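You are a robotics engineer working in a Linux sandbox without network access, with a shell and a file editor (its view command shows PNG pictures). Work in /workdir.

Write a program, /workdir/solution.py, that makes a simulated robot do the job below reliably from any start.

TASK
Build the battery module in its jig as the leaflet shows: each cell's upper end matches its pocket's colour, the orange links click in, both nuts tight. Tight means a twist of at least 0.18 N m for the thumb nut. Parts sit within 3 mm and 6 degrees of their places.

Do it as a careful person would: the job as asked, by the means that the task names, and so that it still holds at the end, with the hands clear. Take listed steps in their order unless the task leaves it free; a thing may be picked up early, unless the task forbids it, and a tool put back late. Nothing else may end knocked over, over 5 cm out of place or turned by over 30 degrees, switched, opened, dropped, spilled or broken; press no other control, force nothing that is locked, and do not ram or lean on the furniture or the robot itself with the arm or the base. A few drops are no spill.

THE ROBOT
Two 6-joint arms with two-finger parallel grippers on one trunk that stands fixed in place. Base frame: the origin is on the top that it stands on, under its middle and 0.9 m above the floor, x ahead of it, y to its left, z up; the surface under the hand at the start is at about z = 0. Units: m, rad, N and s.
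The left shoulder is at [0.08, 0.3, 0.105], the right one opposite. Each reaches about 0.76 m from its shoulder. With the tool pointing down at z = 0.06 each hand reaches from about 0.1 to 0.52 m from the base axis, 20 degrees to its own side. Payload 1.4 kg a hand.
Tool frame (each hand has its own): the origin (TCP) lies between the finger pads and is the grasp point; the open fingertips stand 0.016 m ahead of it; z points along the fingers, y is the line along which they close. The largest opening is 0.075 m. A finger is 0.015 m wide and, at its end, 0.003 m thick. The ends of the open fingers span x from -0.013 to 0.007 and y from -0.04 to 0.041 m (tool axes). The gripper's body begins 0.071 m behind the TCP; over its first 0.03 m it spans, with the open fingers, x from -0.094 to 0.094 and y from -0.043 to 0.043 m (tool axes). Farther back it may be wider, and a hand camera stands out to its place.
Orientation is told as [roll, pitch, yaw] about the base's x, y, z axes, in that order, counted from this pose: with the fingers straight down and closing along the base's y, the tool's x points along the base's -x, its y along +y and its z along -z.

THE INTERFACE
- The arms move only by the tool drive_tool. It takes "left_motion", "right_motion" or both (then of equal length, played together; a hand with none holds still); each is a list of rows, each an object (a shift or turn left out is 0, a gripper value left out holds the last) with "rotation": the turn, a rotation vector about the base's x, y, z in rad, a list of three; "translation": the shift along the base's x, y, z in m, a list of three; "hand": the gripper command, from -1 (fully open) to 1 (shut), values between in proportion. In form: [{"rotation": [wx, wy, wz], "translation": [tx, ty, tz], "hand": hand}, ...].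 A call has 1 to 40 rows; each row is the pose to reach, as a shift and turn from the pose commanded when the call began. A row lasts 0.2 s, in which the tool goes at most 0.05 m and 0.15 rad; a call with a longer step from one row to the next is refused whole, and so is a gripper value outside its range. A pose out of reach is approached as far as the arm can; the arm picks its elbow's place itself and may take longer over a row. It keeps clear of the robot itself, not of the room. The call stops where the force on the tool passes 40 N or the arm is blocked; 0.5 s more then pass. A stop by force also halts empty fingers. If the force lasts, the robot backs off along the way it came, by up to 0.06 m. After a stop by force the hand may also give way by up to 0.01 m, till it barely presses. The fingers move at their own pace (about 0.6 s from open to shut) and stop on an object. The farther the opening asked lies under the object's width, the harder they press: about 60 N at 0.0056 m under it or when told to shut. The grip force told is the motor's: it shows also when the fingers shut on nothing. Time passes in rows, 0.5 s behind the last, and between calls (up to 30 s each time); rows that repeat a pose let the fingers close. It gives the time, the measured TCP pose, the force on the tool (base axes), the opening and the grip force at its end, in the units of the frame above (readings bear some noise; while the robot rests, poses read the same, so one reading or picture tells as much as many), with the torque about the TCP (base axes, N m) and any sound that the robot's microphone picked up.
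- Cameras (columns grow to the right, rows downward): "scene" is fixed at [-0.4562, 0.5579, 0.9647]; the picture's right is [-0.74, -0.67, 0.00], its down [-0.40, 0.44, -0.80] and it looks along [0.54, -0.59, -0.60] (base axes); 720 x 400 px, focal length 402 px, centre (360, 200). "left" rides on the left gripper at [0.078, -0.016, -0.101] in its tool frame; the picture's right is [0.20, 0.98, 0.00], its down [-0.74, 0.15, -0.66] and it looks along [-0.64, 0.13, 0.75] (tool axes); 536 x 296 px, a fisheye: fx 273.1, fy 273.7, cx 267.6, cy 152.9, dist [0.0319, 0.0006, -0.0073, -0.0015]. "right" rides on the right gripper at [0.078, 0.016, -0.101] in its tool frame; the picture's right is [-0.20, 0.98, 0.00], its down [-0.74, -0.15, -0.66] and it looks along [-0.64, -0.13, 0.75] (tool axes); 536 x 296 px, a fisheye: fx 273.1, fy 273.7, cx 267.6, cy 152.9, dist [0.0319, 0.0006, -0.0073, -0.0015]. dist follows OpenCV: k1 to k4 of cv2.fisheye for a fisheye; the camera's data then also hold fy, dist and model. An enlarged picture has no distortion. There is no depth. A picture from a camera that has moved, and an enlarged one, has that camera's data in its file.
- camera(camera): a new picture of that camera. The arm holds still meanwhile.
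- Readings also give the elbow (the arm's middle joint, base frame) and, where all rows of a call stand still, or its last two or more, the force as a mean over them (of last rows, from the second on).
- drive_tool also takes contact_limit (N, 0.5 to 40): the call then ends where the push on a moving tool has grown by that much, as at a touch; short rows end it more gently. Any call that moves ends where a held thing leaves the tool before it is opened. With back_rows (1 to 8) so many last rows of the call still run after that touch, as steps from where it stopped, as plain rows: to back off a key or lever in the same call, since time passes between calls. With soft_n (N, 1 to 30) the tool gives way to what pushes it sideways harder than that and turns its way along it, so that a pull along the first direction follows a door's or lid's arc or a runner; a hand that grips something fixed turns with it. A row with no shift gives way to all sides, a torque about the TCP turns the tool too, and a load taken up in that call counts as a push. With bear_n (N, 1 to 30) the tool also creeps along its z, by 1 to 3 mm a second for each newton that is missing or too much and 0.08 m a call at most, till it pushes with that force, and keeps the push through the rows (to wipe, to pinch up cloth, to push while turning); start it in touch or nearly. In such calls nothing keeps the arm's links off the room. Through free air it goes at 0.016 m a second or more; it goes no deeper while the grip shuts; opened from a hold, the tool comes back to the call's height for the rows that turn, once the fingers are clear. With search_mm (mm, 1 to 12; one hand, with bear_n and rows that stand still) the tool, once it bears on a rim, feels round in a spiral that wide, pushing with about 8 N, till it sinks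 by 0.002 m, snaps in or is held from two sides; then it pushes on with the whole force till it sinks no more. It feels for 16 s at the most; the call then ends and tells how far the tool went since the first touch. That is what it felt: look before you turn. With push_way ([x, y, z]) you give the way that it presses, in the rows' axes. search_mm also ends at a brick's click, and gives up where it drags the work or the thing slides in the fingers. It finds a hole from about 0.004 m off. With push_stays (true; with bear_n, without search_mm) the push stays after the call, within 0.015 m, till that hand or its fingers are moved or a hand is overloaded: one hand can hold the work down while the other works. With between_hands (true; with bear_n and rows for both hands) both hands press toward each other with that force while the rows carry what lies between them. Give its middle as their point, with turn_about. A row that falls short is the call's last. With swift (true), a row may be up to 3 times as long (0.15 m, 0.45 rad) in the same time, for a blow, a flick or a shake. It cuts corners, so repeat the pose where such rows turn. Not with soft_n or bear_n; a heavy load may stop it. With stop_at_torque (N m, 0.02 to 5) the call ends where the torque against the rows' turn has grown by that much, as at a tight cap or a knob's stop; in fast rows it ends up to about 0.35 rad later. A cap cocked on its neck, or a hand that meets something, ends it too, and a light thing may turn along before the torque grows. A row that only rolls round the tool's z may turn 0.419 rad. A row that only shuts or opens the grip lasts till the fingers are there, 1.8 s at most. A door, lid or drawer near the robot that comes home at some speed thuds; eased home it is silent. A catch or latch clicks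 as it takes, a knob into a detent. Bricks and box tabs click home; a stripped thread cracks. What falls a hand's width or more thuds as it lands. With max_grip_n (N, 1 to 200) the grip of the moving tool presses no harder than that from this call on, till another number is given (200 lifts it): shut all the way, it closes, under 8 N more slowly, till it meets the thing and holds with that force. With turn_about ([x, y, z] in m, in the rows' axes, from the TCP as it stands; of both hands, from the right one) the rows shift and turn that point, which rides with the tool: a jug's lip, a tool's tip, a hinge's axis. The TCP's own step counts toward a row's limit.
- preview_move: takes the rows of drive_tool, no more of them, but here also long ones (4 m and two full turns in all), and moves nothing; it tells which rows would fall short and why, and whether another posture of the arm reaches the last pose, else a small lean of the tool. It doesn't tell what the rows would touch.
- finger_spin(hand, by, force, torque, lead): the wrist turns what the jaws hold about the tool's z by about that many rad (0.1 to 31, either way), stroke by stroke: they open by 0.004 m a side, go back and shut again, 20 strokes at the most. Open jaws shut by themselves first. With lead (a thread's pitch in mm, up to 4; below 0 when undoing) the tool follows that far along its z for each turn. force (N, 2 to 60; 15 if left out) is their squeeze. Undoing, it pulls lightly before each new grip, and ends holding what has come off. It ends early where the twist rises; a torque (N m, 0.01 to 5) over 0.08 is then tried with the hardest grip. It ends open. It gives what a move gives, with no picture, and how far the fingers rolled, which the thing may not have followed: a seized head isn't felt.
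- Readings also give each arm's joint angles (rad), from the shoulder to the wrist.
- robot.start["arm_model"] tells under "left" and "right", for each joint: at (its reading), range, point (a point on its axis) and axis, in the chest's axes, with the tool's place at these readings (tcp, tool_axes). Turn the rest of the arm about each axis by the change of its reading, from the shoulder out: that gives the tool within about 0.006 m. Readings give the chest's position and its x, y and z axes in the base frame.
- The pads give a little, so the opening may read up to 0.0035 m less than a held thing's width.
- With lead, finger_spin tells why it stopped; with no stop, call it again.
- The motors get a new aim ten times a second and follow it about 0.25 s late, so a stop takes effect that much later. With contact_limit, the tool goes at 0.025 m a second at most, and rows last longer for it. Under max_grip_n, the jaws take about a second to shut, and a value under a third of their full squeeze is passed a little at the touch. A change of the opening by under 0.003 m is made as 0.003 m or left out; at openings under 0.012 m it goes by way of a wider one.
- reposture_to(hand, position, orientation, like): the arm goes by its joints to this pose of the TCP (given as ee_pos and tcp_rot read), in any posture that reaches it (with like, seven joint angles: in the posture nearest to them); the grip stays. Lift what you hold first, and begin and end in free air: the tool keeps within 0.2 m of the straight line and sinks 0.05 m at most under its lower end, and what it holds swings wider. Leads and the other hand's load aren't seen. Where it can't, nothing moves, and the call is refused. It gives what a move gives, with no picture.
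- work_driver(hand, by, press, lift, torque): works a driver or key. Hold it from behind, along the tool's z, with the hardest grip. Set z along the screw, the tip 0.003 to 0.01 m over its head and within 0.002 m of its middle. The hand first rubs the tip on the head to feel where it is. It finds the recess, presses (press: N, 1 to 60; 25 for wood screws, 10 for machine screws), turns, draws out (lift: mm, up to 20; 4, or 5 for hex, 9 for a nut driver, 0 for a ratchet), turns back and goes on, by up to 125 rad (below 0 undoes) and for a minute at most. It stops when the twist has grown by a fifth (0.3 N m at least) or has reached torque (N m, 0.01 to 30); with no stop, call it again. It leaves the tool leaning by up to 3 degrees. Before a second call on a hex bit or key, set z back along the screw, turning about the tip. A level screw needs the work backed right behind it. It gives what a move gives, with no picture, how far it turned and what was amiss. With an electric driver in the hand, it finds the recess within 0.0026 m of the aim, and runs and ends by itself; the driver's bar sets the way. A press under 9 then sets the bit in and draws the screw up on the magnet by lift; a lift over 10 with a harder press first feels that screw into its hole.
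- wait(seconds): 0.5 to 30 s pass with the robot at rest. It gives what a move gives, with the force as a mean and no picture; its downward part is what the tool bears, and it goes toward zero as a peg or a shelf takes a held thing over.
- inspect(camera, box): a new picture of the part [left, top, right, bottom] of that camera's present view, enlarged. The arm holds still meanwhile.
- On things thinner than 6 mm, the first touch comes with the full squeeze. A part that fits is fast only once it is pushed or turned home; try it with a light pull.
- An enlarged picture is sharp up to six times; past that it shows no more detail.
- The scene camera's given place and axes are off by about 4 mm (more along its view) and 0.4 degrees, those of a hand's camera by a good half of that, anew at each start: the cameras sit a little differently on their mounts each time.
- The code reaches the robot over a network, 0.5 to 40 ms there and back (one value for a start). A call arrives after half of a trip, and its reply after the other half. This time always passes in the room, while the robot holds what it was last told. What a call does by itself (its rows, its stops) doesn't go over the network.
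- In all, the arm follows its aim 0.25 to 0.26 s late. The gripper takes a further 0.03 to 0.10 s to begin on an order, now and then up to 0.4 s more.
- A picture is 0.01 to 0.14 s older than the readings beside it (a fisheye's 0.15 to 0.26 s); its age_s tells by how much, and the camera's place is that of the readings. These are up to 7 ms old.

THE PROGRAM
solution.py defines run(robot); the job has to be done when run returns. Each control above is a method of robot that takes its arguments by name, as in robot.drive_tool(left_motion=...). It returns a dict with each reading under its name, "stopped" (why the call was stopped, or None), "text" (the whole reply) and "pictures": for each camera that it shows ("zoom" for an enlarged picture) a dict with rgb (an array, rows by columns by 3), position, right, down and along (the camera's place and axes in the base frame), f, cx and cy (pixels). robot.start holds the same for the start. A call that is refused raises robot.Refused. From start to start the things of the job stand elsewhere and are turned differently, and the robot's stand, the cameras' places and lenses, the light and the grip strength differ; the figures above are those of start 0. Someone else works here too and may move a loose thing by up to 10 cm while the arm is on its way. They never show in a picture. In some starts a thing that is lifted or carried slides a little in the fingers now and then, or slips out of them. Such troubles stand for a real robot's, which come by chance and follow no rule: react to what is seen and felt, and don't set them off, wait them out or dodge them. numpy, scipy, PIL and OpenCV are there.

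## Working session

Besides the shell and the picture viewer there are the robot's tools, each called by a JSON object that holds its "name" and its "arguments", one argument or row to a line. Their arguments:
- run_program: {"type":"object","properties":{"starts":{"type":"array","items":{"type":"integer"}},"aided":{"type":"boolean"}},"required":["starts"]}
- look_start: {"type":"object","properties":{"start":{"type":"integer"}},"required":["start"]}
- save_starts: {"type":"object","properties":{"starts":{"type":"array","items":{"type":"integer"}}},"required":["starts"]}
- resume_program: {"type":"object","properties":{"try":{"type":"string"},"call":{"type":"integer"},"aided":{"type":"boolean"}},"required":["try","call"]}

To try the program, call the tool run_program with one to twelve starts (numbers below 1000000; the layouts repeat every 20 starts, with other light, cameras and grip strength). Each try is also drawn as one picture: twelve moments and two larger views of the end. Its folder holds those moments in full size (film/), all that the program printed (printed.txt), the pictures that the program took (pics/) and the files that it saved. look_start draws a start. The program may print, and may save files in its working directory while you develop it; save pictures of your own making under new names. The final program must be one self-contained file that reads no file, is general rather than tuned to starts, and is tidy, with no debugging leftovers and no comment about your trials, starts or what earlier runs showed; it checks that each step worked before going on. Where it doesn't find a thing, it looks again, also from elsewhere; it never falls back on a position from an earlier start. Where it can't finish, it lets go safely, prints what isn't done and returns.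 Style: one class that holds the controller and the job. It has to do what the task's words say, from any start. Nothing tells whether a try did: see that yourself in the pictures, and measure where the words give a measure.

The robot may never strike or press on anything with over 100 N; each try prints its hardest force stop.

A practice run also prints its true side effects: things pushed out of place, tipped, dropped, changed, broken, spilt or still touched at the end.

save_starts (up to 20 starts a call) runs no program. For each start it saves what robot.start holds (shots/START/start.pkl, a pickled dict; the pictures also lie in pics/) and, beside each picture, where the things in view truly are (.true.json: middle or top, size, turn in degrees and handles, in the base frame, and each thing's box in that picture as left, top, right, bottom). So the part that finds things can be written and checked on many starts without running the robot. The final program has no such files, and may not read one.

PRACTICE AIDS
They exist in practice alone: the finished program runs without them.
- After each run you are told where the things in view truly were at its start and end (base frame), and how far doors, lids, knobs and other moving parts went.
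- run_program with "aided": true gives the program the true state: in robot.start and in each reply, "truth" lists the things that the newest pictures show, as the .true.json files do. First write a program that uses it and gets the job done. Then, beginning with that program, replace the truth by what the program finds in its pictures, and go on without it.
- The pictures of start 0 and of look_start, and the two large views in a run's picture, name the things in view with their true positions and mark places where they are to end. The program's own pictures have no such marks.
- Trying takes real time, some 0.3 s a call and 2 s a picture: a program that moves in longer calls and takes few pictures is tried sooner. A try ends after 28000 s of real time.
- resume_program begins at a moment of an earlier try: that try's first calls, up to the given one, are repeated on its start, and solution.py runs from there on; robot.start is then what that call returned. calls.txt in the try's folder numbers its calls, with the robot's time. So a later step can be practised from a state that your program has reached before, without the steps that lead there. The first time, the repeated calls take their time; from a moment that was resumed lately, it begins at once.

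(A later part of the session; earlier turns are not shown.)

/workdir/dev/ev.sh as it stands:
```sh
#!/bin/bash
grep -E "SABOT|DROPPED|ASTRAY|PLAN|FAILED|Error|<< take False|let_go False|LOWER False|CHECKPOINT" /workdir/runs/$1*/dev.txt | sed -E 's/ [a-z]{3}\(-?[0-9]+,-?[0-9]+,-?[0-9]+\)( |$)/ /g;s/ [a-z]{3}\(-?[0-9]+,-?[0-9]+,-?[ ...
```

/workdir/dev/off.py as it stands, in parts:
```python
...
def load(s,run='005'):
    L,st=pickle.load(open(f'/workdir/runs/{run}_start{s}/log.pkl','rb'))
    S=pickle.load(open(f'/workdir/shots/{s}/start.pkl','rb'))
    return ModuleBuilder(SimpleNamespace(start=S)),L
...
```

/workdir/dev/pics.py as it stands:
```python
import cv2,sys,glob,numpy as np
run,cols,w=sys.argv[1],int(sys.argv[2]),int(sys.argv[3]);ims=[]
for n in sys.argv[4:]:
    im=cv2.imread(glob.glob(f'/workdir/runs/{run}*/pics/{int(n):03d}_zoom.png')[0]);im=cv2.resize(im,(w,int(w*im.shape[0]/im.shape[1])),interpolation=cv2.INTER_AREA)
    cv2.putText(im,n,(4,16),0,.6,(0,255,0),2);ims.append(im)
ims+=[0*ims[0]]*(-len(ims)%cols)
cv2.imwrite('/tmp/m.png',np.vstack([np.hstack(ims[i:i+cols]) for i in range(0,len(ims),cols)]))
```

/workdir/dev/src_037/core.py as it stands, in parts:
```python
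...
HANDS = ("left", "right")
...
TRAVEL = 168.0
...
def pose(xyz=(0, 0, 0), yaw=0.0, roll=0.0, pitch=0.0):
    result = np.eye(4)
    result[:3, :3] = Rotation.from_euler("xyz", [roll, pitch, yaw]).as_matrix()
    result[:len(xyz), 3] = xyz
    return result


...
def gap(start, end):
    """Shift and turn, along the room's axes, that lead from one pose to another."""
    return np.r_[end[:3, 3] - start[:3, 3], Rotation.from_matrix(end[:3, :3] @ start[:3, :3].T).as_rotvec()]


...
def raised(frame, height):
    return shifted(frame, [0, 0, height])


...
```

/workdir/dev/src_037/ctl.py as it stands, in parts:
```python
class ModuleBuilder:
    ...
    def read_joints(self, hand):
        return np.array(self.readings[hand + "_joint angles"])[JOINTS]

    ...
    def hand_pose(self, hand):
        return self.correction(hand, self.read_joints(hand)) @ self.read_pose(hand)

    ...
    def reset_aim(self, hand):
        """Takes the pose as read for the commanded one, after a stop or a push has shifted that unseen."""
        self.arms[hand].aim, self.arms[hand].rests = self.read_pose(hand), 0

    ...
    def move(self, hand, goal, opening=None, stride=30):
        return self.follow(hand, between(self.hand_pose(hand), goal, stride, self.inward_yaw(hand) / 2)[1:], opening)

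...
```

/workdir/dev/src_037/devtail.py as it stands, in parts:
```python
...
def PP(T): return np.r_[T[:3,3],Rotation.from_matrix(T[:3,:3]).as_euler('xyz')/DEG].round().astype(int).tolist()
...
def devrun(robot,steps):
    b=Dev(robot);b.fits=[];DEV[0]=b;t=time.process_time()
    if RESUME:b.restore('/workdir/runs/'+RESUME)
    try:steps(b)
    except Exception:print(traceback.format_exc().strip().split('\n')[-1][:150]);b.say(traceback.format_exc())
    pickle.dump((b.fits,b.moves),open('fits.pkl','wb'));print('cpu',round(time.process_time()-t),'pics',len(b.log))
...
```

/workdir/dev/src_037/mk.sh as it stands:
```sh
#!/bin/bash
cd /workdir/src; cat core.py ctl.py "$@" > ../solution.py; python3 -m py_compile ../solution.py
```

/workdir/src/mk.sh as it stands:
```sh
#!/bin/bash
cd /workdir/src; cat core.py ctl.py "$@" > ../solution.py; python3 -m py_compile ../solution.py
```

View /tmp/m.png

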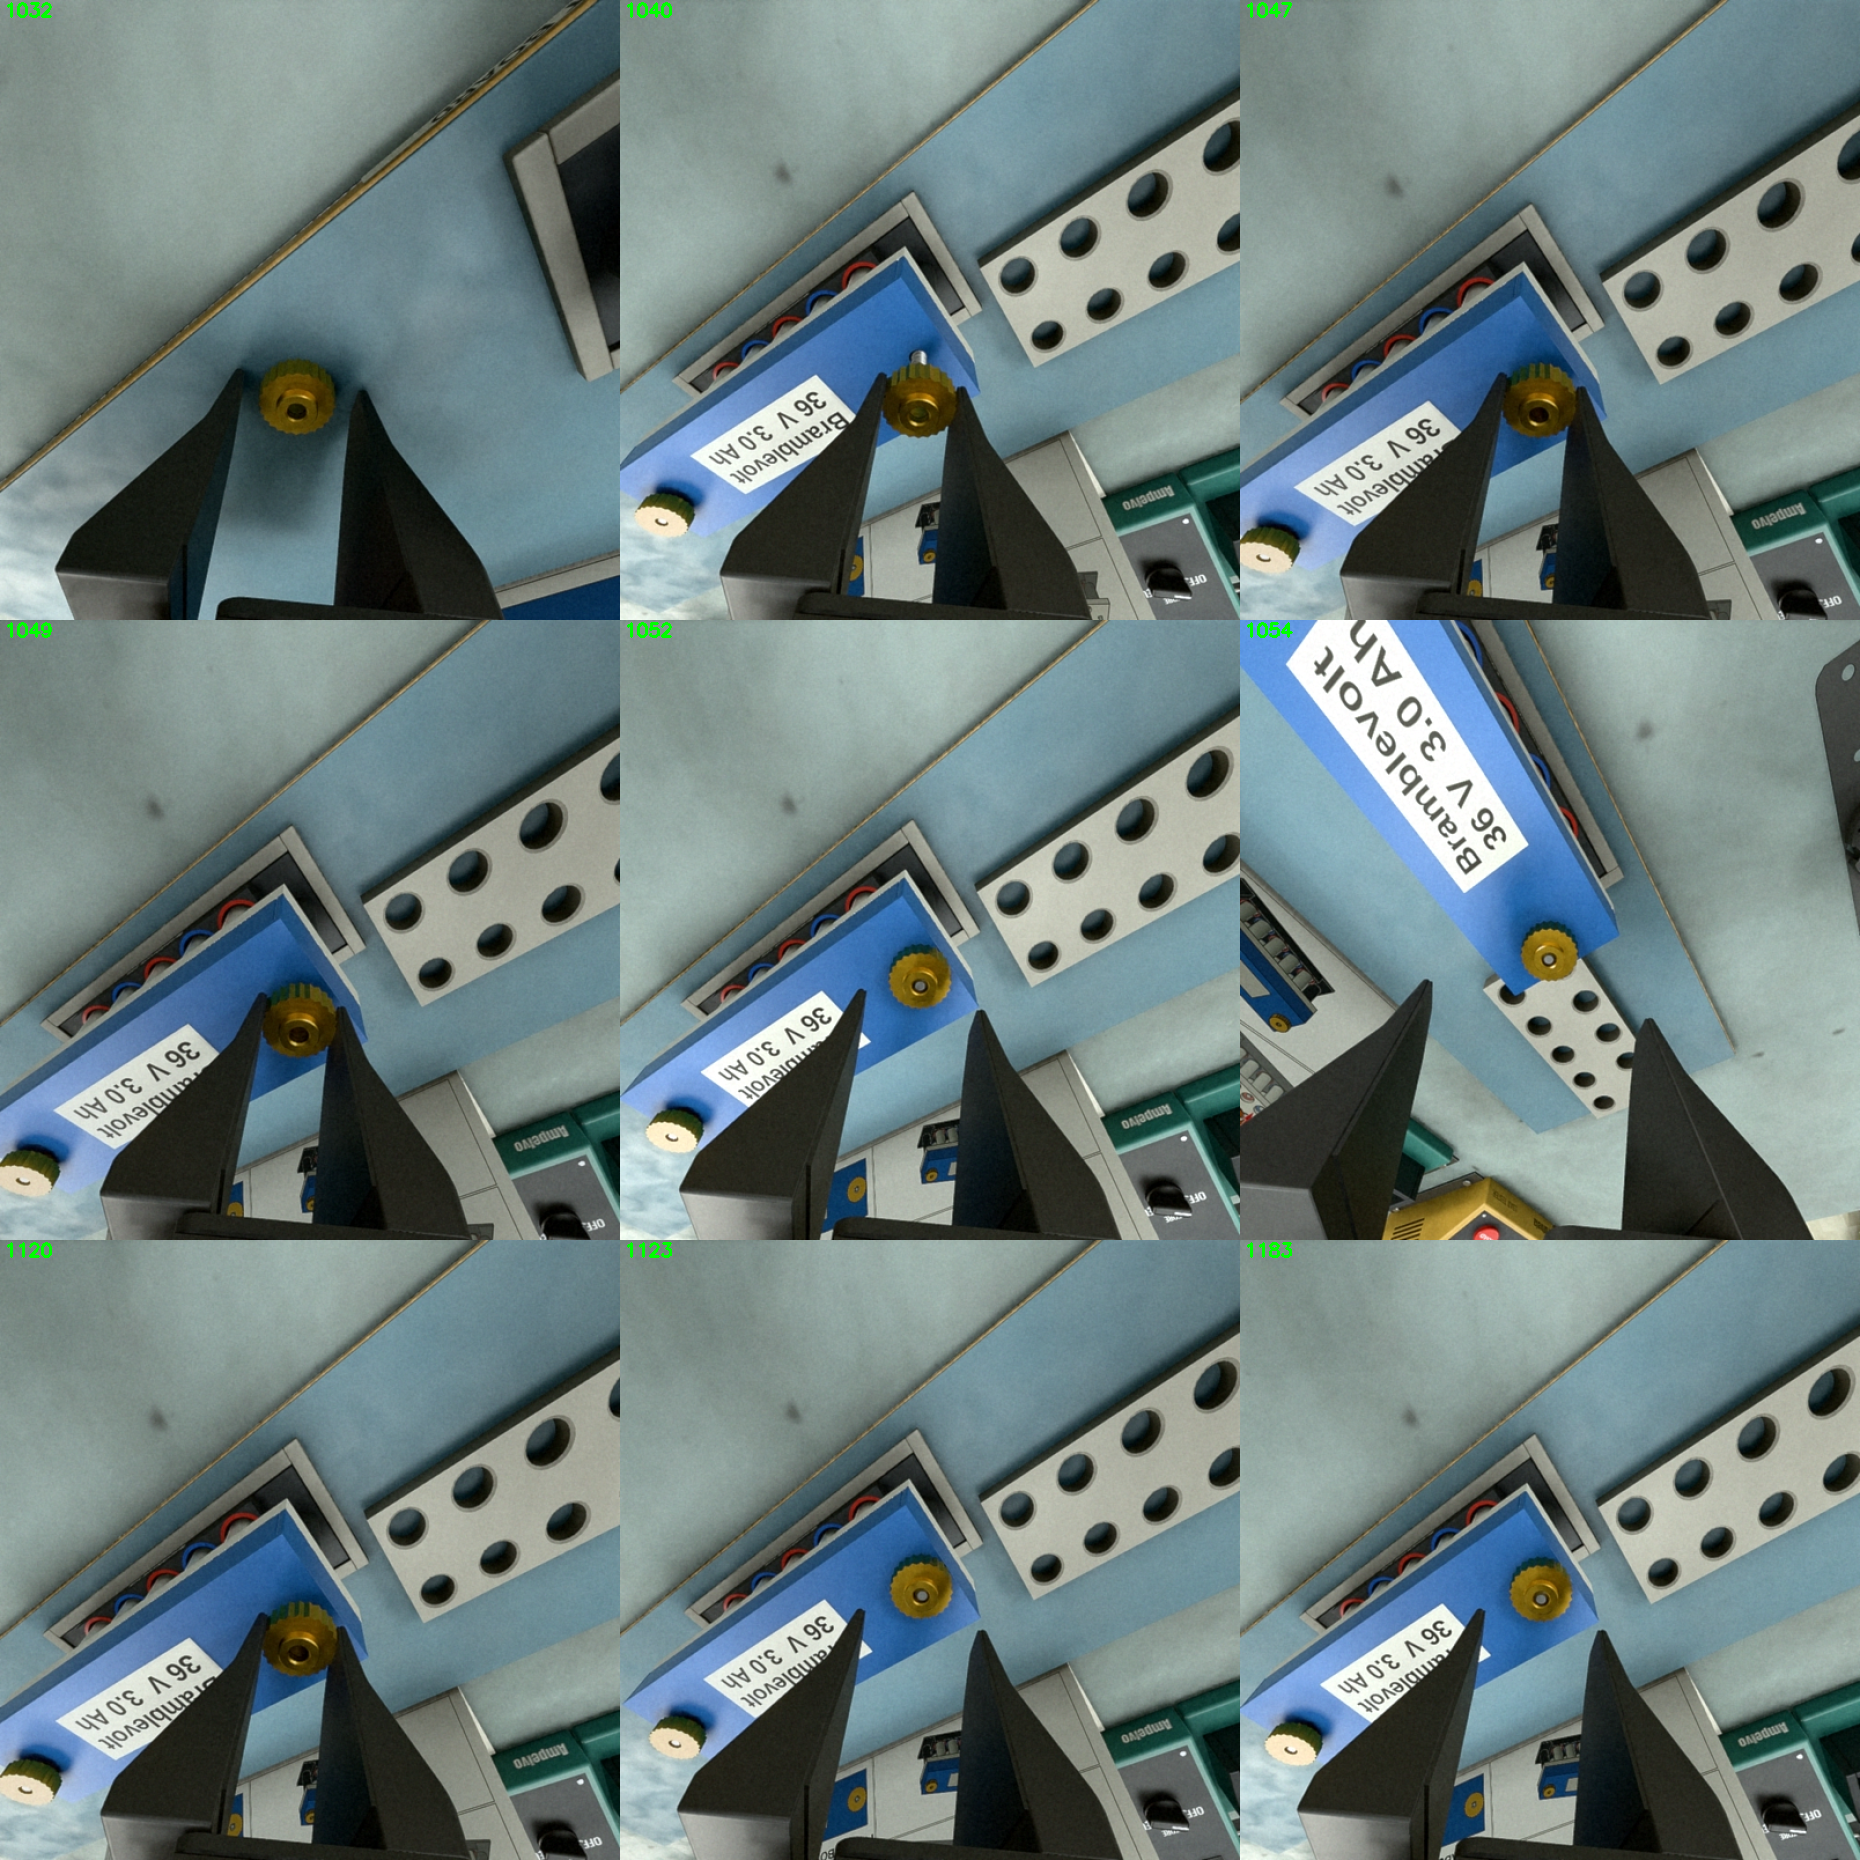

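```bash
cd /workdir; python3 - <<'E'
import cv2,json,numpy as np,glob
fs=sorted(glob.glob('/workdir/runs/038_start156/pics/*_zoom.png'),key=lambda f:int(f.split('/')[-1].split('_')[0]))
for f in fs[-125:-105]:
    j=json.load(open(f[:-3]+'json'));print(f.split('/')[-1][:4],np.round(np.array(j['position'])*1000).astype(int).tolist(),end=' | ')
E
python3 dev/pics.py 038_start156 4 470 953 960 963 969 974 977 984 986 989 992 995 999 1001 1007 1014 1018
```

```text
822_ [184, 88, 265] | 826_ [230, -34, 244] | 835_ [228, -35, 245] | 843_ [228, -35, 245] | 853_ [228, -35, 245] | 862_ [228, -36, 243] | 870_ [229, -36, 244] | 880_ [229, -35, 242] | 892_ [227, -34, 242] | 905_ [228, -34, 241] | 916_ [227, -37, 239] | 928_ [227, -36, 240] | 935_ [228, -36, 238] | 947_ [203, -258, 265] | 951_ [207, -259, 146] | 953_ [201, -257, 128] | 960_ [185, -75, 231] | 963_ [184, -75, 129] | 969_ [184, -25, 230] | 974_ [322, -6, 150] | 
```

View /tmp/m.png

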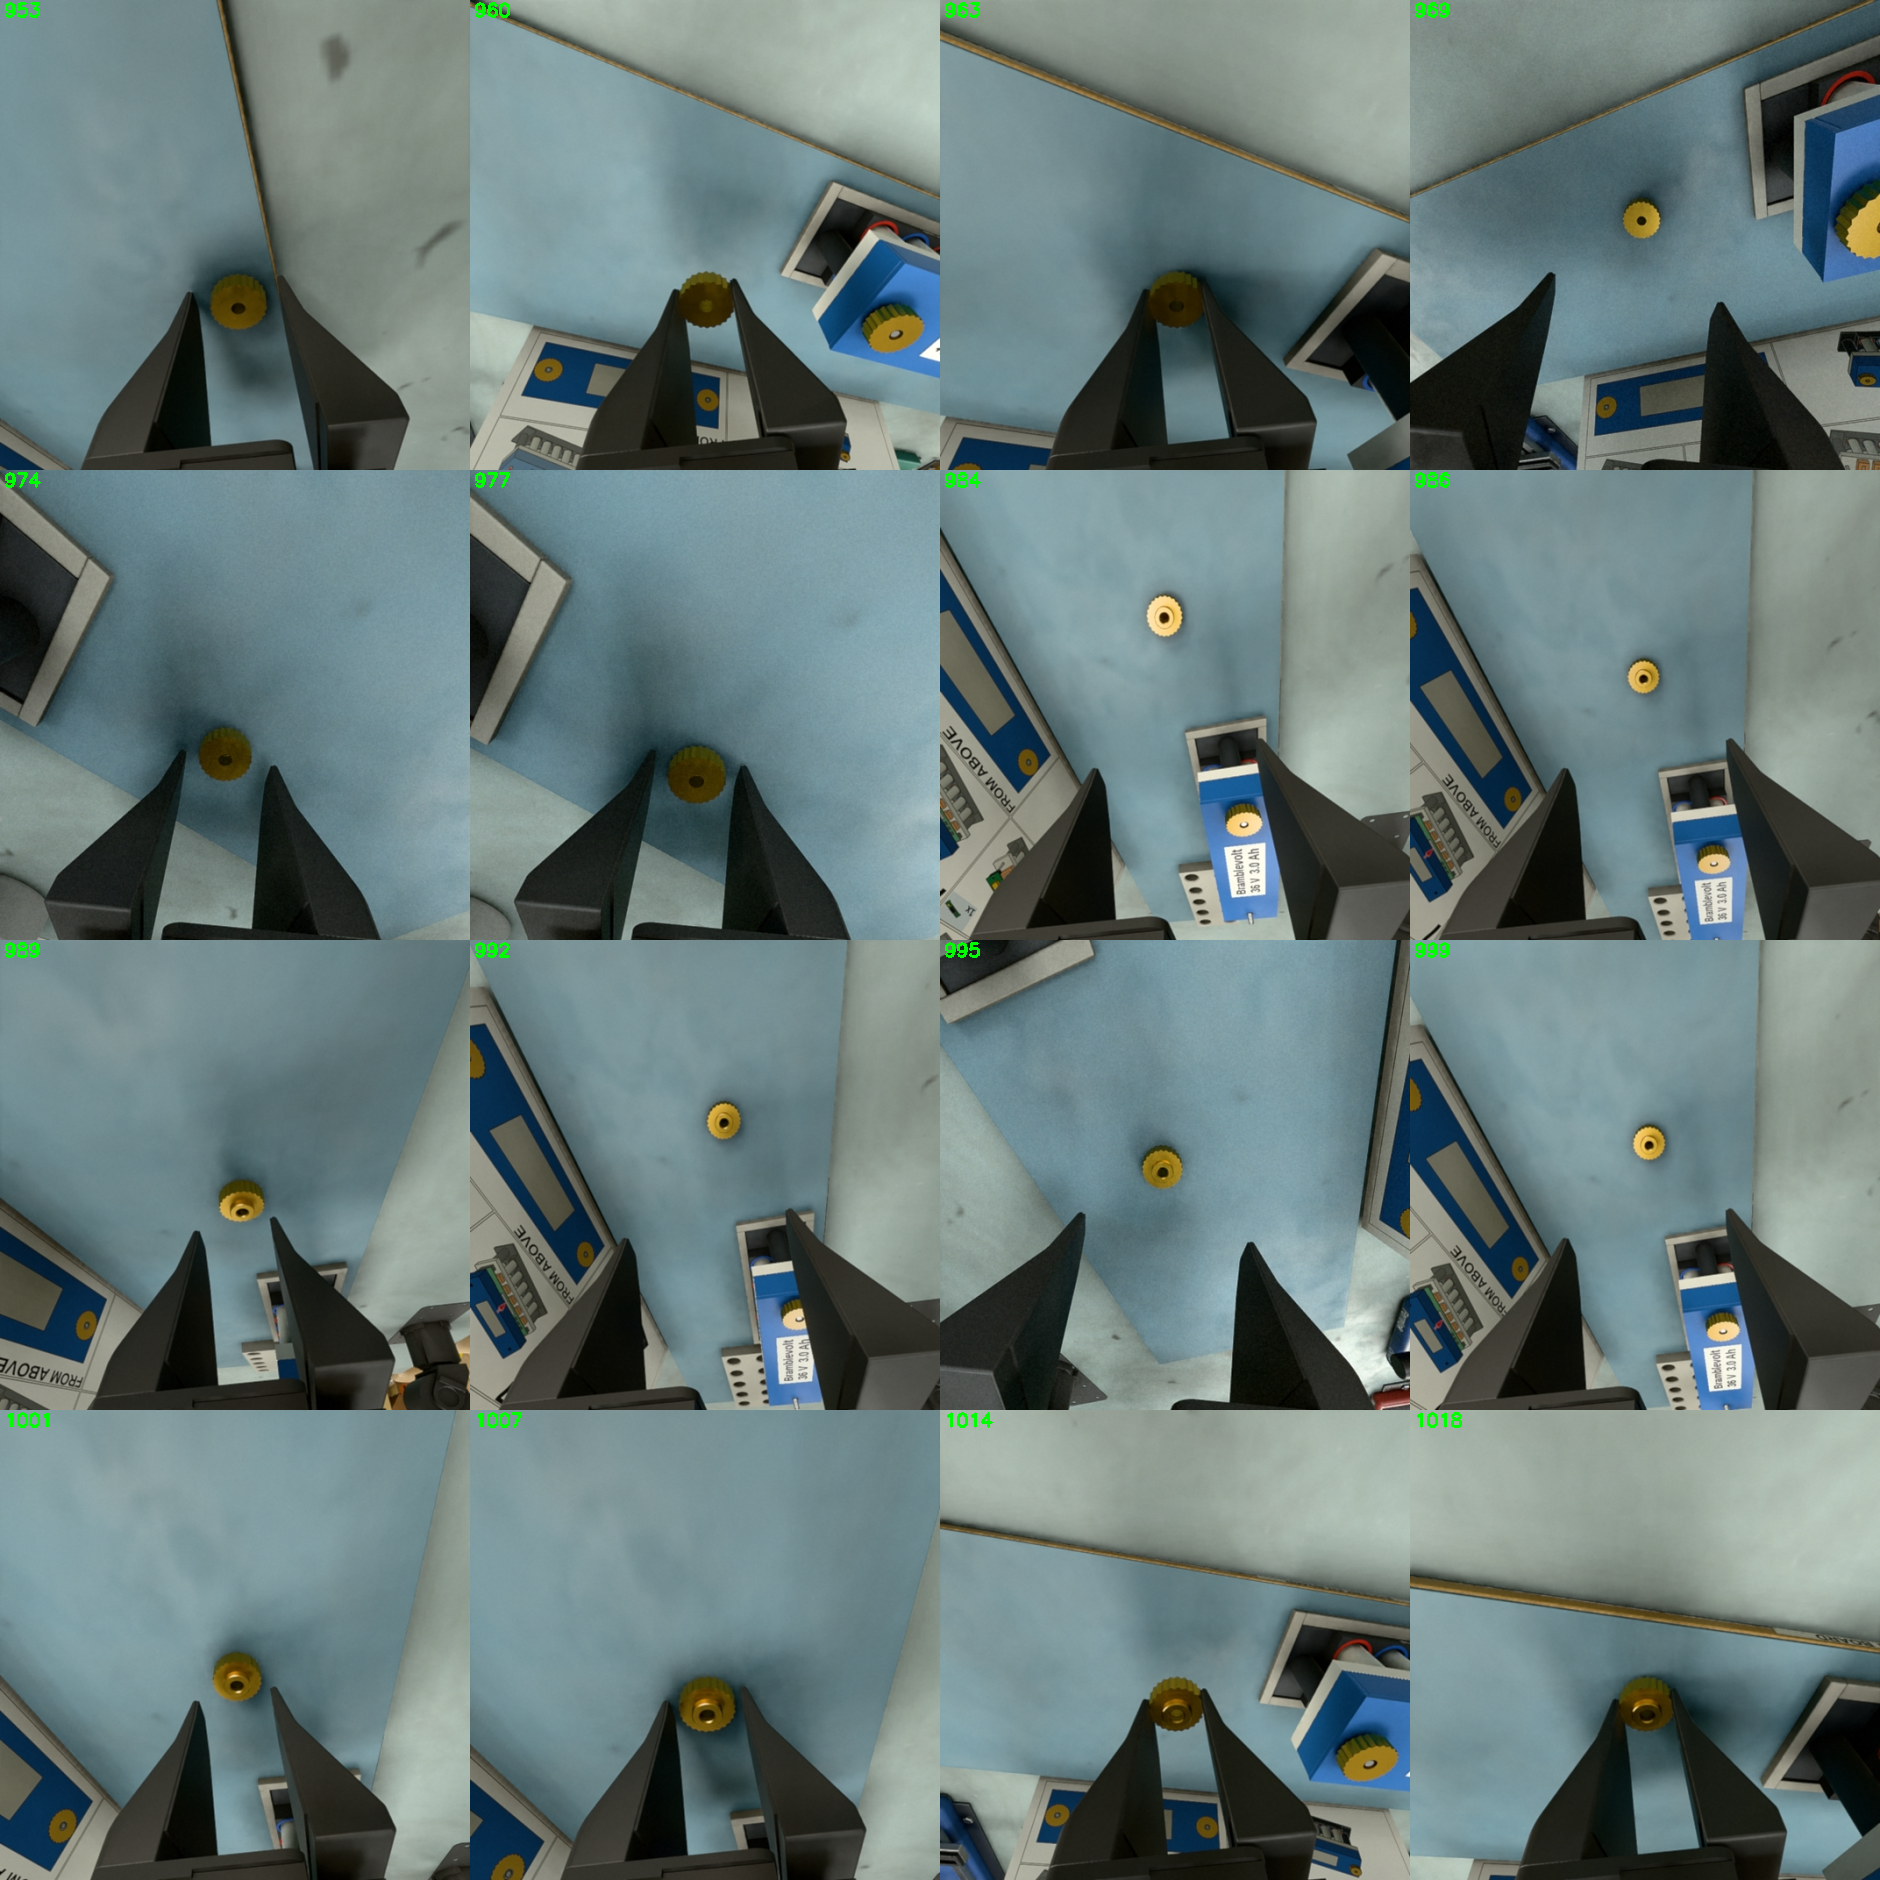

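{"name": "run_program", "arguments": {
  "starts": [154,159,156,1],
  "aided": true
}}

```text
start 154: the program ran to its end; ended at 1487 s after 1001 calls; force stops 0; side effects: none; picture: runs/039_start154/film.png
truly, at the start (base frame, m): module cell middle [0.284, 0.401, 0.045], turned -90.0 degrees; module cell middle [0.284, 0.329, 0.045], turned -90.0 degrees; module cell middle [0.284, 0.365, 0.045], turned -90.0 degrees; module cell middle [0.284, 0.293, 0.045], turned -90.0 degrees; module cell middle [0.284, 0.257, 0.045], turned -90.0 degrees; module cell middle [0.328, 0.401, 0.045], turned -90.0 degrees; module cell middle [0.328, 0.329, 0.045], turned -90.0 degrees; module cell middle [0.328, 0.365, 0.045], turned -90.0 degrees; module cell middle [0.328, 0.293, 0.045], turned -90.0 degrees; module cell middle [0.328, 0.257, 0.045], turned -90.0 degrees; upper cell holder middle [0.356, 0.127, 0.018], turned -90.0 degrees; protection board middle [0.386, 0.329, 0.023], turned -90.0 degrees; module lid middle [0.382, -0.214, 0.026], turned -90.0 degrees; cell link middle [0.286, -0.132, 0.019], turned -90.0 degrees; cell link middle [0.286, -0.17, 0.019], turned -90.0 degrees; cell link middle [0.286, -0.208, 0.019], turned -90.0 degrees
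truly, at the end (base frame, m): module cell middle [0.273, 0.155, 0.05], turned -90.0 degrees; module cell middle [0.273, 0.071, 0.05], turned -120.0 degrees; module cell middle [0.273, 0.099, 0.05], turned -45.0 degrees; module cell middle [0.24, 0.155, 0.05], turned -87.0 degrees; module cell middle [0.24, 0.072, 0.05], turned -112.0 degrees; module cell middle [0.273, 0.183, 0.05], turned -90.0 degrees; module cell middle [0.24, 0.183, 0.05], turned -91.0 degrees; module cell middle [0.273, 0.127, 0.05], turned -90.0 degrees; module cell middle [0.24, 0.127, 0.05], turned -90.0 degrees; module cell middle [0.24, 0.099, 0.05], turned 5.0 degrees; upper cell holder middle [0.257, 0.128, 0.08], turned -90.0 degrees; protection board middle [0.256, 0.127, 0.097], turned -90.0 degrees; module lid middle [0.256, 0.126, 0.099], turned -90.0 degrees; thumb nut middle [0.256, 0.045, 0.119], turned -82.0 degrees; thumb nut middle [0.256, 0.209, 0.119], turned -85.0 degrees; wheel hub bearing middle [0.32, -0.47, 0.041], slid to 0.0 (shut 0.0, open 0.007)
truly, parts that move: wheel hub bearing slides from 0 (shut) to 7 (open) mm: 0 at the start, 0 to 0 on the way, 0 at the end
The module is built and both nuts are tight.
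cpu 31 pics 211

start 159: the program ran to its end; ended at 1573 s after 1045 calls; force stops 0; side effects: none; picture: runs/039_start159/film.png
truly, at the start (base frame, m): module cell middle [0.284, 0.401, 0.045], turned -90.0 degrees; module cell middle [0.284, 0.329, 0.045], turned -90.0 degrees; module cell middle [0.284, 0.365, 0.045], turned -90.0 degrees; module cell middle [0.284, 0.293, 0.045], turned -90.0 degrees; module cell middle [0.284, 0.257, 0.045], turned -90.0 degrees; module cell middle [0.328, 0.401, 0.045], turned -90.0 degrees; module cell middle [0.328, 0.329, 0.045], turned -90.0 degrees; module cell middle [0.328, 0.365, 0.045], turned -90.0 degrees; module cell middle [0.328, 0.293, 0.045], turned -90.0 degrees; module cell middle [0.328, 0.257, 0.045], turned -90.0 degrees; upper cell holder middle [0.356, 0.127, 0.018], turned -90.0 degrees; protection board middle [0.386, 0.329, 0.023], turned -90.0 degrees; module lid middle [0.382, -0.214, 0.026], turned -90.0 degrees; cell link middle [0.286, -0.132, 0.019], turned -90.0 degrees; cell link middle [0.286, -0.17, 0.019], turned -90.0 degrees; cell link middle [0.286, -0.208, 0.019], turned -90.0 degrees
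truly, at the end (base frame, m): module cell middle [0.273, 0.155, 0.05], turned -91.0 degrees; module cell middle [0.273, 0.071, 0.05], turned -120.0 degrees; module cell middle [0.272, 0.099, 0.05], turned -46.0 degrees; module cell middle [0.24, 0.155, 0.05], turned -90.0 degrees; module cell middle [0.24, 0.071, 0.05], turned -26.0 degrees; module cell middle [0.273, 0.183, 0.05], turned -90.0 degrees; module cell middle [0.24, 0.183, 0.05], turned -92.0 degrees; module cell middle [0.273, 0.127, 0.05], turned -91.0 degrees; module cell middle [0.24, 0.127, 0.05], turned -92.0 degrees; module cell middle [0.239, 0.099, 0.05], turned -78.0 degrees; upper cell holder middle [0.256, 0.127, 0.08], turned -90.0 degrees; protection board middle [0.255, 0.127, 0.097], turned -90.0 degrees; module lid middle [0.256, 0.128, 0.099], turned -90.0 degrees; thumb nut middle [0.256, 0.045, 0.119], turned -69.0 degrees; thumb nut middle [0.256, 0.209, 0.119], turned 163.0 degrees; wheel hub bearing middle [0.32, -0.47, 0.041], slid to 0.0 (shut 0.0, open 0.007)
truly, parts that move: wheel hub bearing slides from 0 (shut) to 7 (open) mm: 0 at the start, 0 to 0 on the way, 0 at the end
The module is built and both nuts are tight.
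cpu 33 pics 222

start 156: the program ran to its end; ended at 1560 s after 1058 calls; force stops 0; side effects: none; picture: runs/039_start156/film.png
truly, at the start (base frame, m): module cell middle [0.284, 0.401, 0.045], turned -90.0 degrees; module cell middle [0.284, 0.329, 0.045], turned -90.0 degrees; module cell middle [0.284, 0.365, 0.045], turned -90.0 degrees; module cell middle [0.284, 0.293, 0.045], turned -90.0 degrees; module cell middle [0.284, 0.257, 0.045], turned -90.0 degrees; module cell middle [0.328, 0.401, 0.045], turned -90.0 degrees; module cell middle [0.328, 0.329, 0.045], turned -90.0 degrees; module cell middle [0.328, 0.365, 0.045], turned -90.0 degrees; module cell middle [0.328, 0.293, 0.045], turned -90.0 degrees; module cell middle [0.328, 0.257, 0.045], turned -90.0 degrees; upper cell holder middle [0.356, 0.127, 0.018], turned -90.0 degrees; protection board middle [0.386, 0.329, 0.023], turned -90.0 degrees; module lid middle [0.382, -0.214, 0.026], turned -90.0 degrees; cell link middle [0.286, -0.132, 0.019], turned -90.0 degrees; cell link middle [0.286, -0.17, 0.019], turned -90.0 degrees; cell link middle [0.286, -0.208, 0.019], turned -90.0 degrees
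truly, at the end (base frame, m): module cell middle [0.273, 0.155, 0.05], turned -90.0 degrees; module cell middle [0.273, 0.071, 0.05], turned -120.0 degrees; module cell middle [0.272, 0.098, 0.05], turned -45.0 degrees; module cell middle [0.24, 0.155, 0.05], turned -90.0 degrees; module cell middle [0.239, 0.071, 0.05], turned -91.0 degrees; module cell middle [0.273, 0.183, 0.05], turned -90.0 degrees; module cell middle [0.24, 0.183, 0.05], turned -91.0 degrees; module cell middle [0.273, 0.127, 0.05], turned -90.0 degrees; module cell middle [0.24, 0.127, 0.05], turned -91.0 degrees; module cell middle [0.24, 0.1, 0.05], turned -164.0 degrees; upper cell holder middle [0.256, 0.128, 0.08], turned -90.0 degrees; protection board middle [0.255, 0.127, 0.097], turned -90.0 degrees; module lid middle [0.256, 0.127, 0.099], turned -90.0 degrees; thumb nut middle [0.256, 0.045, 0.119], turned 169.0 degrees; thumb nut middle [0.256, 0.209, 0.119], turned -68.0 degrees; wheel hub bearing middle [0.32, -0.47, 0.041], slid to 0.0 (shut 0.0, open 0.007)
truly, parts that move: wheel hub bearing slides from 0 (shut) to 7 (open) mm: 0 at the start, 0 to 0 on the way, 0 at the end
The module is built and both nuts are tight.
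cpu 40 pics 221

start 1: the program ran to its end; ended at 1550 s after 1027 calls; force stops 0; side effects: none; picture: runs/039_start1/film.png
truly, at the start (base frame, m): module cell middle [0.284, 0.401, 0.045], turned -90.0 degrees; module cell middle [0.284, 0.329, 0.045], turned -90.0 degrees; module cell middle [0.284, 0.365, 0.045], turned -90.0 degrees; module cell middle [0.284, 0.293, 0.045], turned -90.0 degrees; module cell middle [0.284, 0.257, 0.045], turned -90.0 degrees; module cell middle [0.328, 0.401, 0.045], turned -90.0 degrees; module cell middle [0.328, 0.329, 0.045], turned -90.0 degrees; module cell middle [0.328, 0.365, 0.045], turned -90.0 degrees; module cell middle [0.328, 0.293, 0.045], turned -90.0 degrees; module cell middle [0.328, 0.257, 0.045], turned -90.0 degrees; upper cell holder middle [0.356, 0.127, 0.018], turned -90.0 degrees; protection board middle [0.386, 0.329, 0.023], turned -90.0 degrees; module lid middle [0.382, -0.214, 0.026], turned -90.0 degrees; cell link middle [0.286, -0.132, 0.019], turned -90.0 degrees; cell link middle [0.286, -0.17, 0.019], turned -90.0 degrees; cell link middle [0.286, -0.208, 0.019], turned -90.0 degrees
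truly, at the end (base frame, m): module cell middle [0.273, 0.155, 0.05], turned -89.0 degrees; module cell middle [0.272, 0.071, 0.05], turned -120.0 degrees; module cell middle [0.272, 0.099, 0.05], turned -45.0 degrees; module cell middle [0.24, 0.155, 0.05], turned -91.0 degrees; module cell middle [0.24, 0.071, 0.05], turned -83.0 degrees; module cell middle [0.273, 0.183, 0.05], turned -90.0 degrees; module cell middle [0.24, 0.183, 0.05], turned -91.0 degrees; module cell middle [0.273, 0.127, 0.05], turned -90.0 degrees; module cell middle [0.24, 0.127, 0.05], turned -89.0 degrees; module cell middle [0.24, 0.099, 0.05], turned -1.0 degrees; upper cell holder middle [0.256, 0.128, 0.08], turned -90.0 degrees; protection board middle [0.256, 0.128, 0.097], turned -90.0 degrees; module lid middle [0.256, 0.128, 0.099], turned -90.0 degrees; thumb nut middle [0.256, 0.045, 0.119], turned -171.0 degrees; thumb nut middle [0.256, 0.209, 0.119], turned 123.0 degrees; wheel hub bearing middle [0.32, -0.47, 0.041], slid to 0.0 (shut 0.0, open 0.007)
truly, parts that move: wheel hub bearing slides from 0 (shut) to 7 (open) mm: 0 at the start, 0 to 0 on the way, 0 at the end
The module is built and both nuts are tight.
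cpu 46 pics 222
```

```bash
cd /workdir; for r in runs/039_*; do echo == $r; grep -E "^\[[0-9]+ t[0-9]+ p[0-9]+\]     [lr] " $r/dev.txt | grep -E "reach|block|stop|short|itself|limit" | cut -c1-420 | head -12; dev/ev.sh ${r#runs/} 200 | grep -v CHECK; done
```

```text
== runs/039_start1
/workdir/runs/039_start1/dev.txt:[94 t132 p32] LOWER False ('red cell', np.float64(3.1))
/workdir/runs/039_start1/dev.txt:[360 t458 p94] << take False
/workdir/runs/039_start1/dev.txt:[435 t567 p111] noticed lin(294,-206,9)ASTRAY[-3, -1, 1] 
/workdir/runs/039_start1/dev.txt:[458 t600 p115] PLAN link [294, -206, 21, -3, -1, 1] ('right', [294, -205, 41, -1, 3, 91], None) 0.0
/workdir/runs/039_start1/dev.txt:[655 t872 p158] DROPPED {'lid', 'link'} [ 387. -213.   83.]
/workdir/runs/039_start156/dev.txt:[141 t174 p41] DROPPED {'red cell'} [276. 367. 124.]
/workdir/runs/039_start156/dev.txt:[211 t256 p57] DROPPED {'blue cell', 'red cell'} [322. 260. 123.]
/workdir/runs/039_start159/dev.txt:[194 t253 p55] LOWER False ('blue cell', np.float64(5.4))
/workdir/runs/039_start159/dev.txt:[630 t832 p145] DROPPED {'protection board'} [393. 329.  96.]
== runs/039_start154
== runs/039_start156
[141 t174 p41] DROPPED {'red cell'} [276. 367. 124.]
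[211 t256 p57] DROPPED {'blue cell', 'red cell'} [322. 260. 123.]
== runs/039_start159
[194 t253 p55] LOWER False ('blue cell', np.float64(5.4))
[630 t832 p145] DROPPED {'protection board'} [393. 329.  96.]
```

```bash
cd /workdir/src; cat > x7.py <<'E'
RESUME='039_start154/ck_fit_holder.pkl'
def run(robot):
    print(robot.start['stopped']);print(robot.start['text'][:1500])
    def steps(b):
        for h in HANDS: b.reset_aim(h)
        print(PP(b.hand_pose('left')),b.arms['left'].limits.T.round(2),b.read_joints('left'))
        b.move('left',raised(b.hand_pose('left'),30),stride=10)
        print(b.readings['stopped'],b.readings['text'][:900])
    devrun(robot,steps)
E
./mk.sh job.py devtail.py x7.py
```

```text
(no output)
```

{"name": "resume_program", "arguments": {
  "try": "038_start154",
  "call": 530
}}

```text
start 154: the program ran to its end; ended at 672 s after 1 calls; force stops 0; side effects: none; picture: runs/040_start154/film.png
truly, at the start (base frame, m): module cell middle [0.284, 0.401, 0.045], turned -90.0 degrees; module cell middle [0.284, 0.329, 0.045], turned -90.0 degrees; module cell middle [0.284, 0.365, 0.045], turned -90.0 degrees; module cell middle [0.284, 0.293, 0.045], turned -90.0 degrees; module cell middle [0.284, 0.257, 0.045], turned -90.0 degrees; module cell middle [0.328, 0.401, 0.045], turned -90.0 degrees; module cell middle [0.328, 0.329, 0.045], turned -90.0 degrees; module cell middle [0.328, 0.365, 0.045], turned -90.0 degrees; module cell middle [0.328, 0.293, 0.045], turned -90.0 degrees; module cell middle [0.328, 0.257, 0.045], turned -90.0 degrees; upper cell holder middle [0.356, 0.127, 0.018], turned -90.0 degrees; protection board middle [0.386, 0.329, 0.023], turned -90.0 degrees; module lid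 middle [0.382, -0.214, 0.026], turned -90.0 degrees; cell link middle [0.286, -0.132, 0.019], turned -90.0 degrees; cell link middle [0.286, -0.17, 0.019], turned -90.0 degrees; cell link middle [0.286, -0.208, 0.019], turned -90.0 degrees
truly, at the end (base frame, m): module cell middle [0.272, 0.155, 0.05], turned -91.0 degrees; module cell middle [0.273, 0.071, 0.05], turned -121.0 degrees; module cell middle [0.272, 0.1, 0.05], turned -43.0 degrees; module cell middle [0.239, 0.155, 0.05], turned -89.0 degrees; module cell middle [0.239, 0.071, 0.05], turned -32.0 degrees; module cell middle [0.273, 0.183, 0.05], turned -91.0 degrees; module cell middle [0.239, 0.183, 0.05], turned -92.0 degrees; module cell middle [0.273, 0.127, 0.05], turned -91.0 degrees; module cell middle [0.239, 0.127, 0.05], turned -90.0 degrees; module cell middle [0.239, 0.1, 0.05], turned -1.0 degrees; upper cell holder middle [0.256, 0.128, 0.08], turned -90.0 degrees; protection board middle [0.386, 0.329, 0.023], turned -90.0 degrees; module lid middle [0.382, -0.214, 0.026], turned -90.0 degrees; cell link middle [0.256, 0.072, 0.089], turned -88.0 degrees; cell link middle [0.256, 0.1, 0.089], turned -90.0 degrees; cell link middle [0.256, 0.128, 0.089], turned -90.0 degrees
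None
clock: 669.9
left_ee_pos: [0.2394, -0.0909, 0.0693]
left_tcp_rot: [-0.007, -0.044, -1.569]
left_wrist_force: [-0.2, 2.3, 0.1]
left_wrist_torque: [-0.01, -0.03, 0.0]
left_width: 0.066
left_grasp_force: 0.1
left_joint angles: [1.171, 0.805, 0.0, 0.913, 1.386, 1.548, -0.398]
left_elbow: [0.1422, 0.1059, 0.2881]
left hand out of reach, approached as far as the arm can: row 4 (row 4: the arm would meet the other arm; short by 0.015 m and 0.017 rad)
right_ee_pos: [0.2524, -0.3254, 0.1686]
right_tcp_rot: [0.002, -0.016, 0.792]
right_wrist_force: [-0.5, -0.2, -0.5]
right_wrist_torque: [-0.02, 0.04, 0.02]
right_width: 0.0662
right_grasp_force: 0.1
right_joint angles: [0.019, -0.182, 0.0, 1.812, 1.499, 1.559, -0.775]
right_elbow: [0.0321, -0.3, 0.3651]
left joints allow a turn about the tool's z of: [1.571, 0.0]
chest position: [-0.0, -0.0001, 0.1049]
chest axes: [[1.0, 0.0, 0.0], [0.0, 1.0, 0.0], [0.0, 0.0, 1.0]]
[242, -86, 68, 0, -1, -90] [[-2.55 -1.51  0.85 -1.51  0.06 -2.03]
 [ 2.99  2.03  3.02  1.51  3.08  2.03]] [ 1.17  0.81  0.91  1.39  1.55 -0.4 ]
None clock: 671.6
left_ee_pos: [0.2386, -0.0906, 0.0936]
left_tcp_rot: [0.003, -0.064, -1.567]
left_wrist_force: [0.2, -0.9, -0.1]
left_mean force: [1.6, -2.1, -0.18]
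left_wrist_torque: [0.0, -0.03, -0.03]
left_width: 0.066
left_grasp_force: 0.0
left_joint angles: [1.173, 0.789, 0.0, 0.841, 1.45, 1.55, -0.393]
left_elbow: [0.1399, 0.1089, 0.2908]
right_ee_pos: [0.2524, -0.3254, 0.1687]
right_tcp_rot: [0.002, -0.016, 0.792]
right_wrist_force: [-1.8, -0.1, -0.2]
right_mean force: [-0.67, -0.1, -0.61]
right_wrist_torque: [0.0, -0.02, -0.04]
right_width: 0.0662
right_grasp_force: 0.1
right_joint angles: [0.019, -0.182, 0.0, 1.812, 1.499, 1.559, -0.775]
right_elbow: [0.0321, -0.3, 0.3651]
left joints allow a turn about the tool's z of: [1.571, -2.443]
chest position: [-0.0, -0.0001, 0.1049]
chest axes: [[1.0, 0.0, 0.0], [0.0, 1.0, 0.0], [0.0, 0.0, 1.0]]
cpu 0 pics 0
```

```bash
cd /workdir/src; cat > x7.py <<'E'
RESUME='039_start154/ck_fit_holder.pkl'
def run(robot):
    def steps(b):
        for h in HANDS: b.reset_aim(h)
        b.move('left',pose([250,20,150],-np.pi/2))
        def probe(hand):
            s=b.arms[hand].side;out=[]
            for x,z,q in ((240,35,1),(240,160,1),(200,35,1),(280,35,.5),(240,35,0),(240,35,1.5)):
                goals=[pose([x,-s*y,z],-s*q*np.pi/2) for y in range(20,200,10)]
                rows=[gap(b.arms[hand].aim,g) for g in goals]
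                t=b.robot.preview_move(**{hand+'_motion':[dict(translation=(r[:3]/1000).tolist(),rotation=r[3:].tolist()) for r in rows]})['text']
                import re
                m=re.findall(r'row (\d+): ([a-z\' ]{10,40})',t);meet=[int(n) for n,w in m if 'meet' in w]
                out.append((10+10*min(meet) if meet else None,10+10*min([int(n) for n,w in m],default=99)))
            return out,t
        for x,y,q in ((250,320,.5),(250,360,.5),(250,360,0),(250,380,.25),(220,380,0)):
            b.move('right',pose([x,-y,TRAVEL],q*np.pi/2));o,t=probe('left');print((x,y,q),PP(b.hand_pose('right')),b.readings['stopped'],o)
        print(t[:600])
    devrun(robot,steps)
E
./mk.sh job.py devtail.py x7.py
```

```text
(no output)
```

{"name": "resume_program", "arguments": {
  "try": "038_start154",
  "call": 530
}}

```text
start 154: the program ran to its end; ended at 680 s after 36 calls; force stops 0; side effects: none; picture: runs/041_start154/film.png
truly, at the start (base frame, m): module cell middle [0.284, 0.401, 0.045], turned -90.0 degrees; module cell middle [0.284, 0.329, 0.045], turned -90.0 degrees; module cell middle [0.284, 0.365, 0.045], turned -90.0 degrees; module cell middle [0.284, 0.293, 0.045], turned -90.0 degrees; module cell middle [0.284, 0.257, 0.045], turned -90.0 degrees; module cell middle [0.328, 0.401, 0.045], turned -90.0 degrees; module cell middle [0.328, 0.329, 0.045], turned -90.0 degrees; module cell middle [0.328, 0.365, 0.045], turned -90.0 degrees; module cell middle [0.328, 0.293, 0.045], turned -90.0 degrees; module cell middle [0.328, 0.257, 0.045], turned -90.0 degrees; upper cell holder middle [0.356, 0.127, 0.018], turned -90.0 degrees; protection board middle [0.386, 0.329, 0.023], turned -90.0 degrees;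 module lid middle [0.382, -0.214, 0.026], turned -90.0 degrees; cell link middle [0.286, -0.132, 0.019], turned -90.0 degrees; cell link middle [0.286, -0.17, 0.019], turned -90.0 degrees; cell link middle [0.286, -0.208, 0.019], turned -90.0 degrees
truly, at the end (base frame, m): module cell middle [0.273, 0.071, 0.05], turned -121.0 degrees; module cell middle [0.239, 0.183, 0.05], turned -92.0 degrees; upper cell holder middle [0.256, 0.128, 0.08], turned -90.0 degrees; protection board middle [0.386, 0.329, 0.023], turned -90.0 degrees; module lid middle [0.382, -0.214, 0.026], turned -90.0 degrees; cell link middle [0.256, 0.072, 0.089], turned -88.0 degrees; cell link middle [0.242, -0.085, 0.019], turned -90.0 degrees; cell link middle [0.286, -0.284, 0.019], turned -90.0 degrees; thumb nut middle [0.224, -0.136, 0.019], turned -90.0 degrees; thumb nut middle [0.224, -0.184, 0.019], turned -90.0 degrees; battery kit board middle [0.314, 0.054, 0.014], turned -90.0 degrees; lower cell holder middle [0.256, 0.127, 0.069], turned -90.0 degrees; wheel hub bearing middle [0.32, -0.47, 0.041], slid to 0.0 (shut 0.0, open 0.007); wheel hub middle [0.32, -0.47, 0.019], turned 0.0 degrees; wheel hub bearing middle [0.26, -0.56, 0.041], slid to 0.0 (shut 0.0, open 0.007); battery leaflet middle [0.482, 0.03, 0.149], turned -90.0 degrees
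truly, parts that move: wheel hub bearing slides from 0 (shut) to 7 (open) mm: 0 at the start, 0 to 0 on the way, 0 at the end
(250, 320, 0.5) [250, -320, 169, -2, -1, 45] None [(90, 90), (None, 1000), (120, 120), (None, 1000), (None, 1000), (130, 130)]
(250, 360, 0.5) [249, -360, 169, -2, -1, 45] None [(None, 1000), (None, 1000), (None, 1000), (None, 1000), (None, 1000), (None, 1000)]
(250, 360, 0) [251, -359, 169, -1, -1, 0] None [(None, 1000), (None, 1000), (None, 1000), (None, 1000), (None, 1000), (None, 1000)]
(250, 380, 0.25) [252, -380, 170, -2, -1, 22] None [(None, 1000), (None, 1000), (None, 1000), (None, 1000), (None, 1000), (None, 1000)]
(220, 380, 0) [222, -380, 170, -1, -2, 0] None [(None, 1000), (None, 1000), (None, 1000), (None, 1000), (None, 1000), (None, 1000)]
left hand would fall short: row 15, 16, 17, 18 (row 15: joint 4 at its end (1 is at the shoulder); short by 0.011 m and 0.0 rad; no clear posture reaches the last pose from here; it does with the tool turned by [-0.192, -0.192, 0.0] rad about the base axes)
cpu 0 pics 0
```

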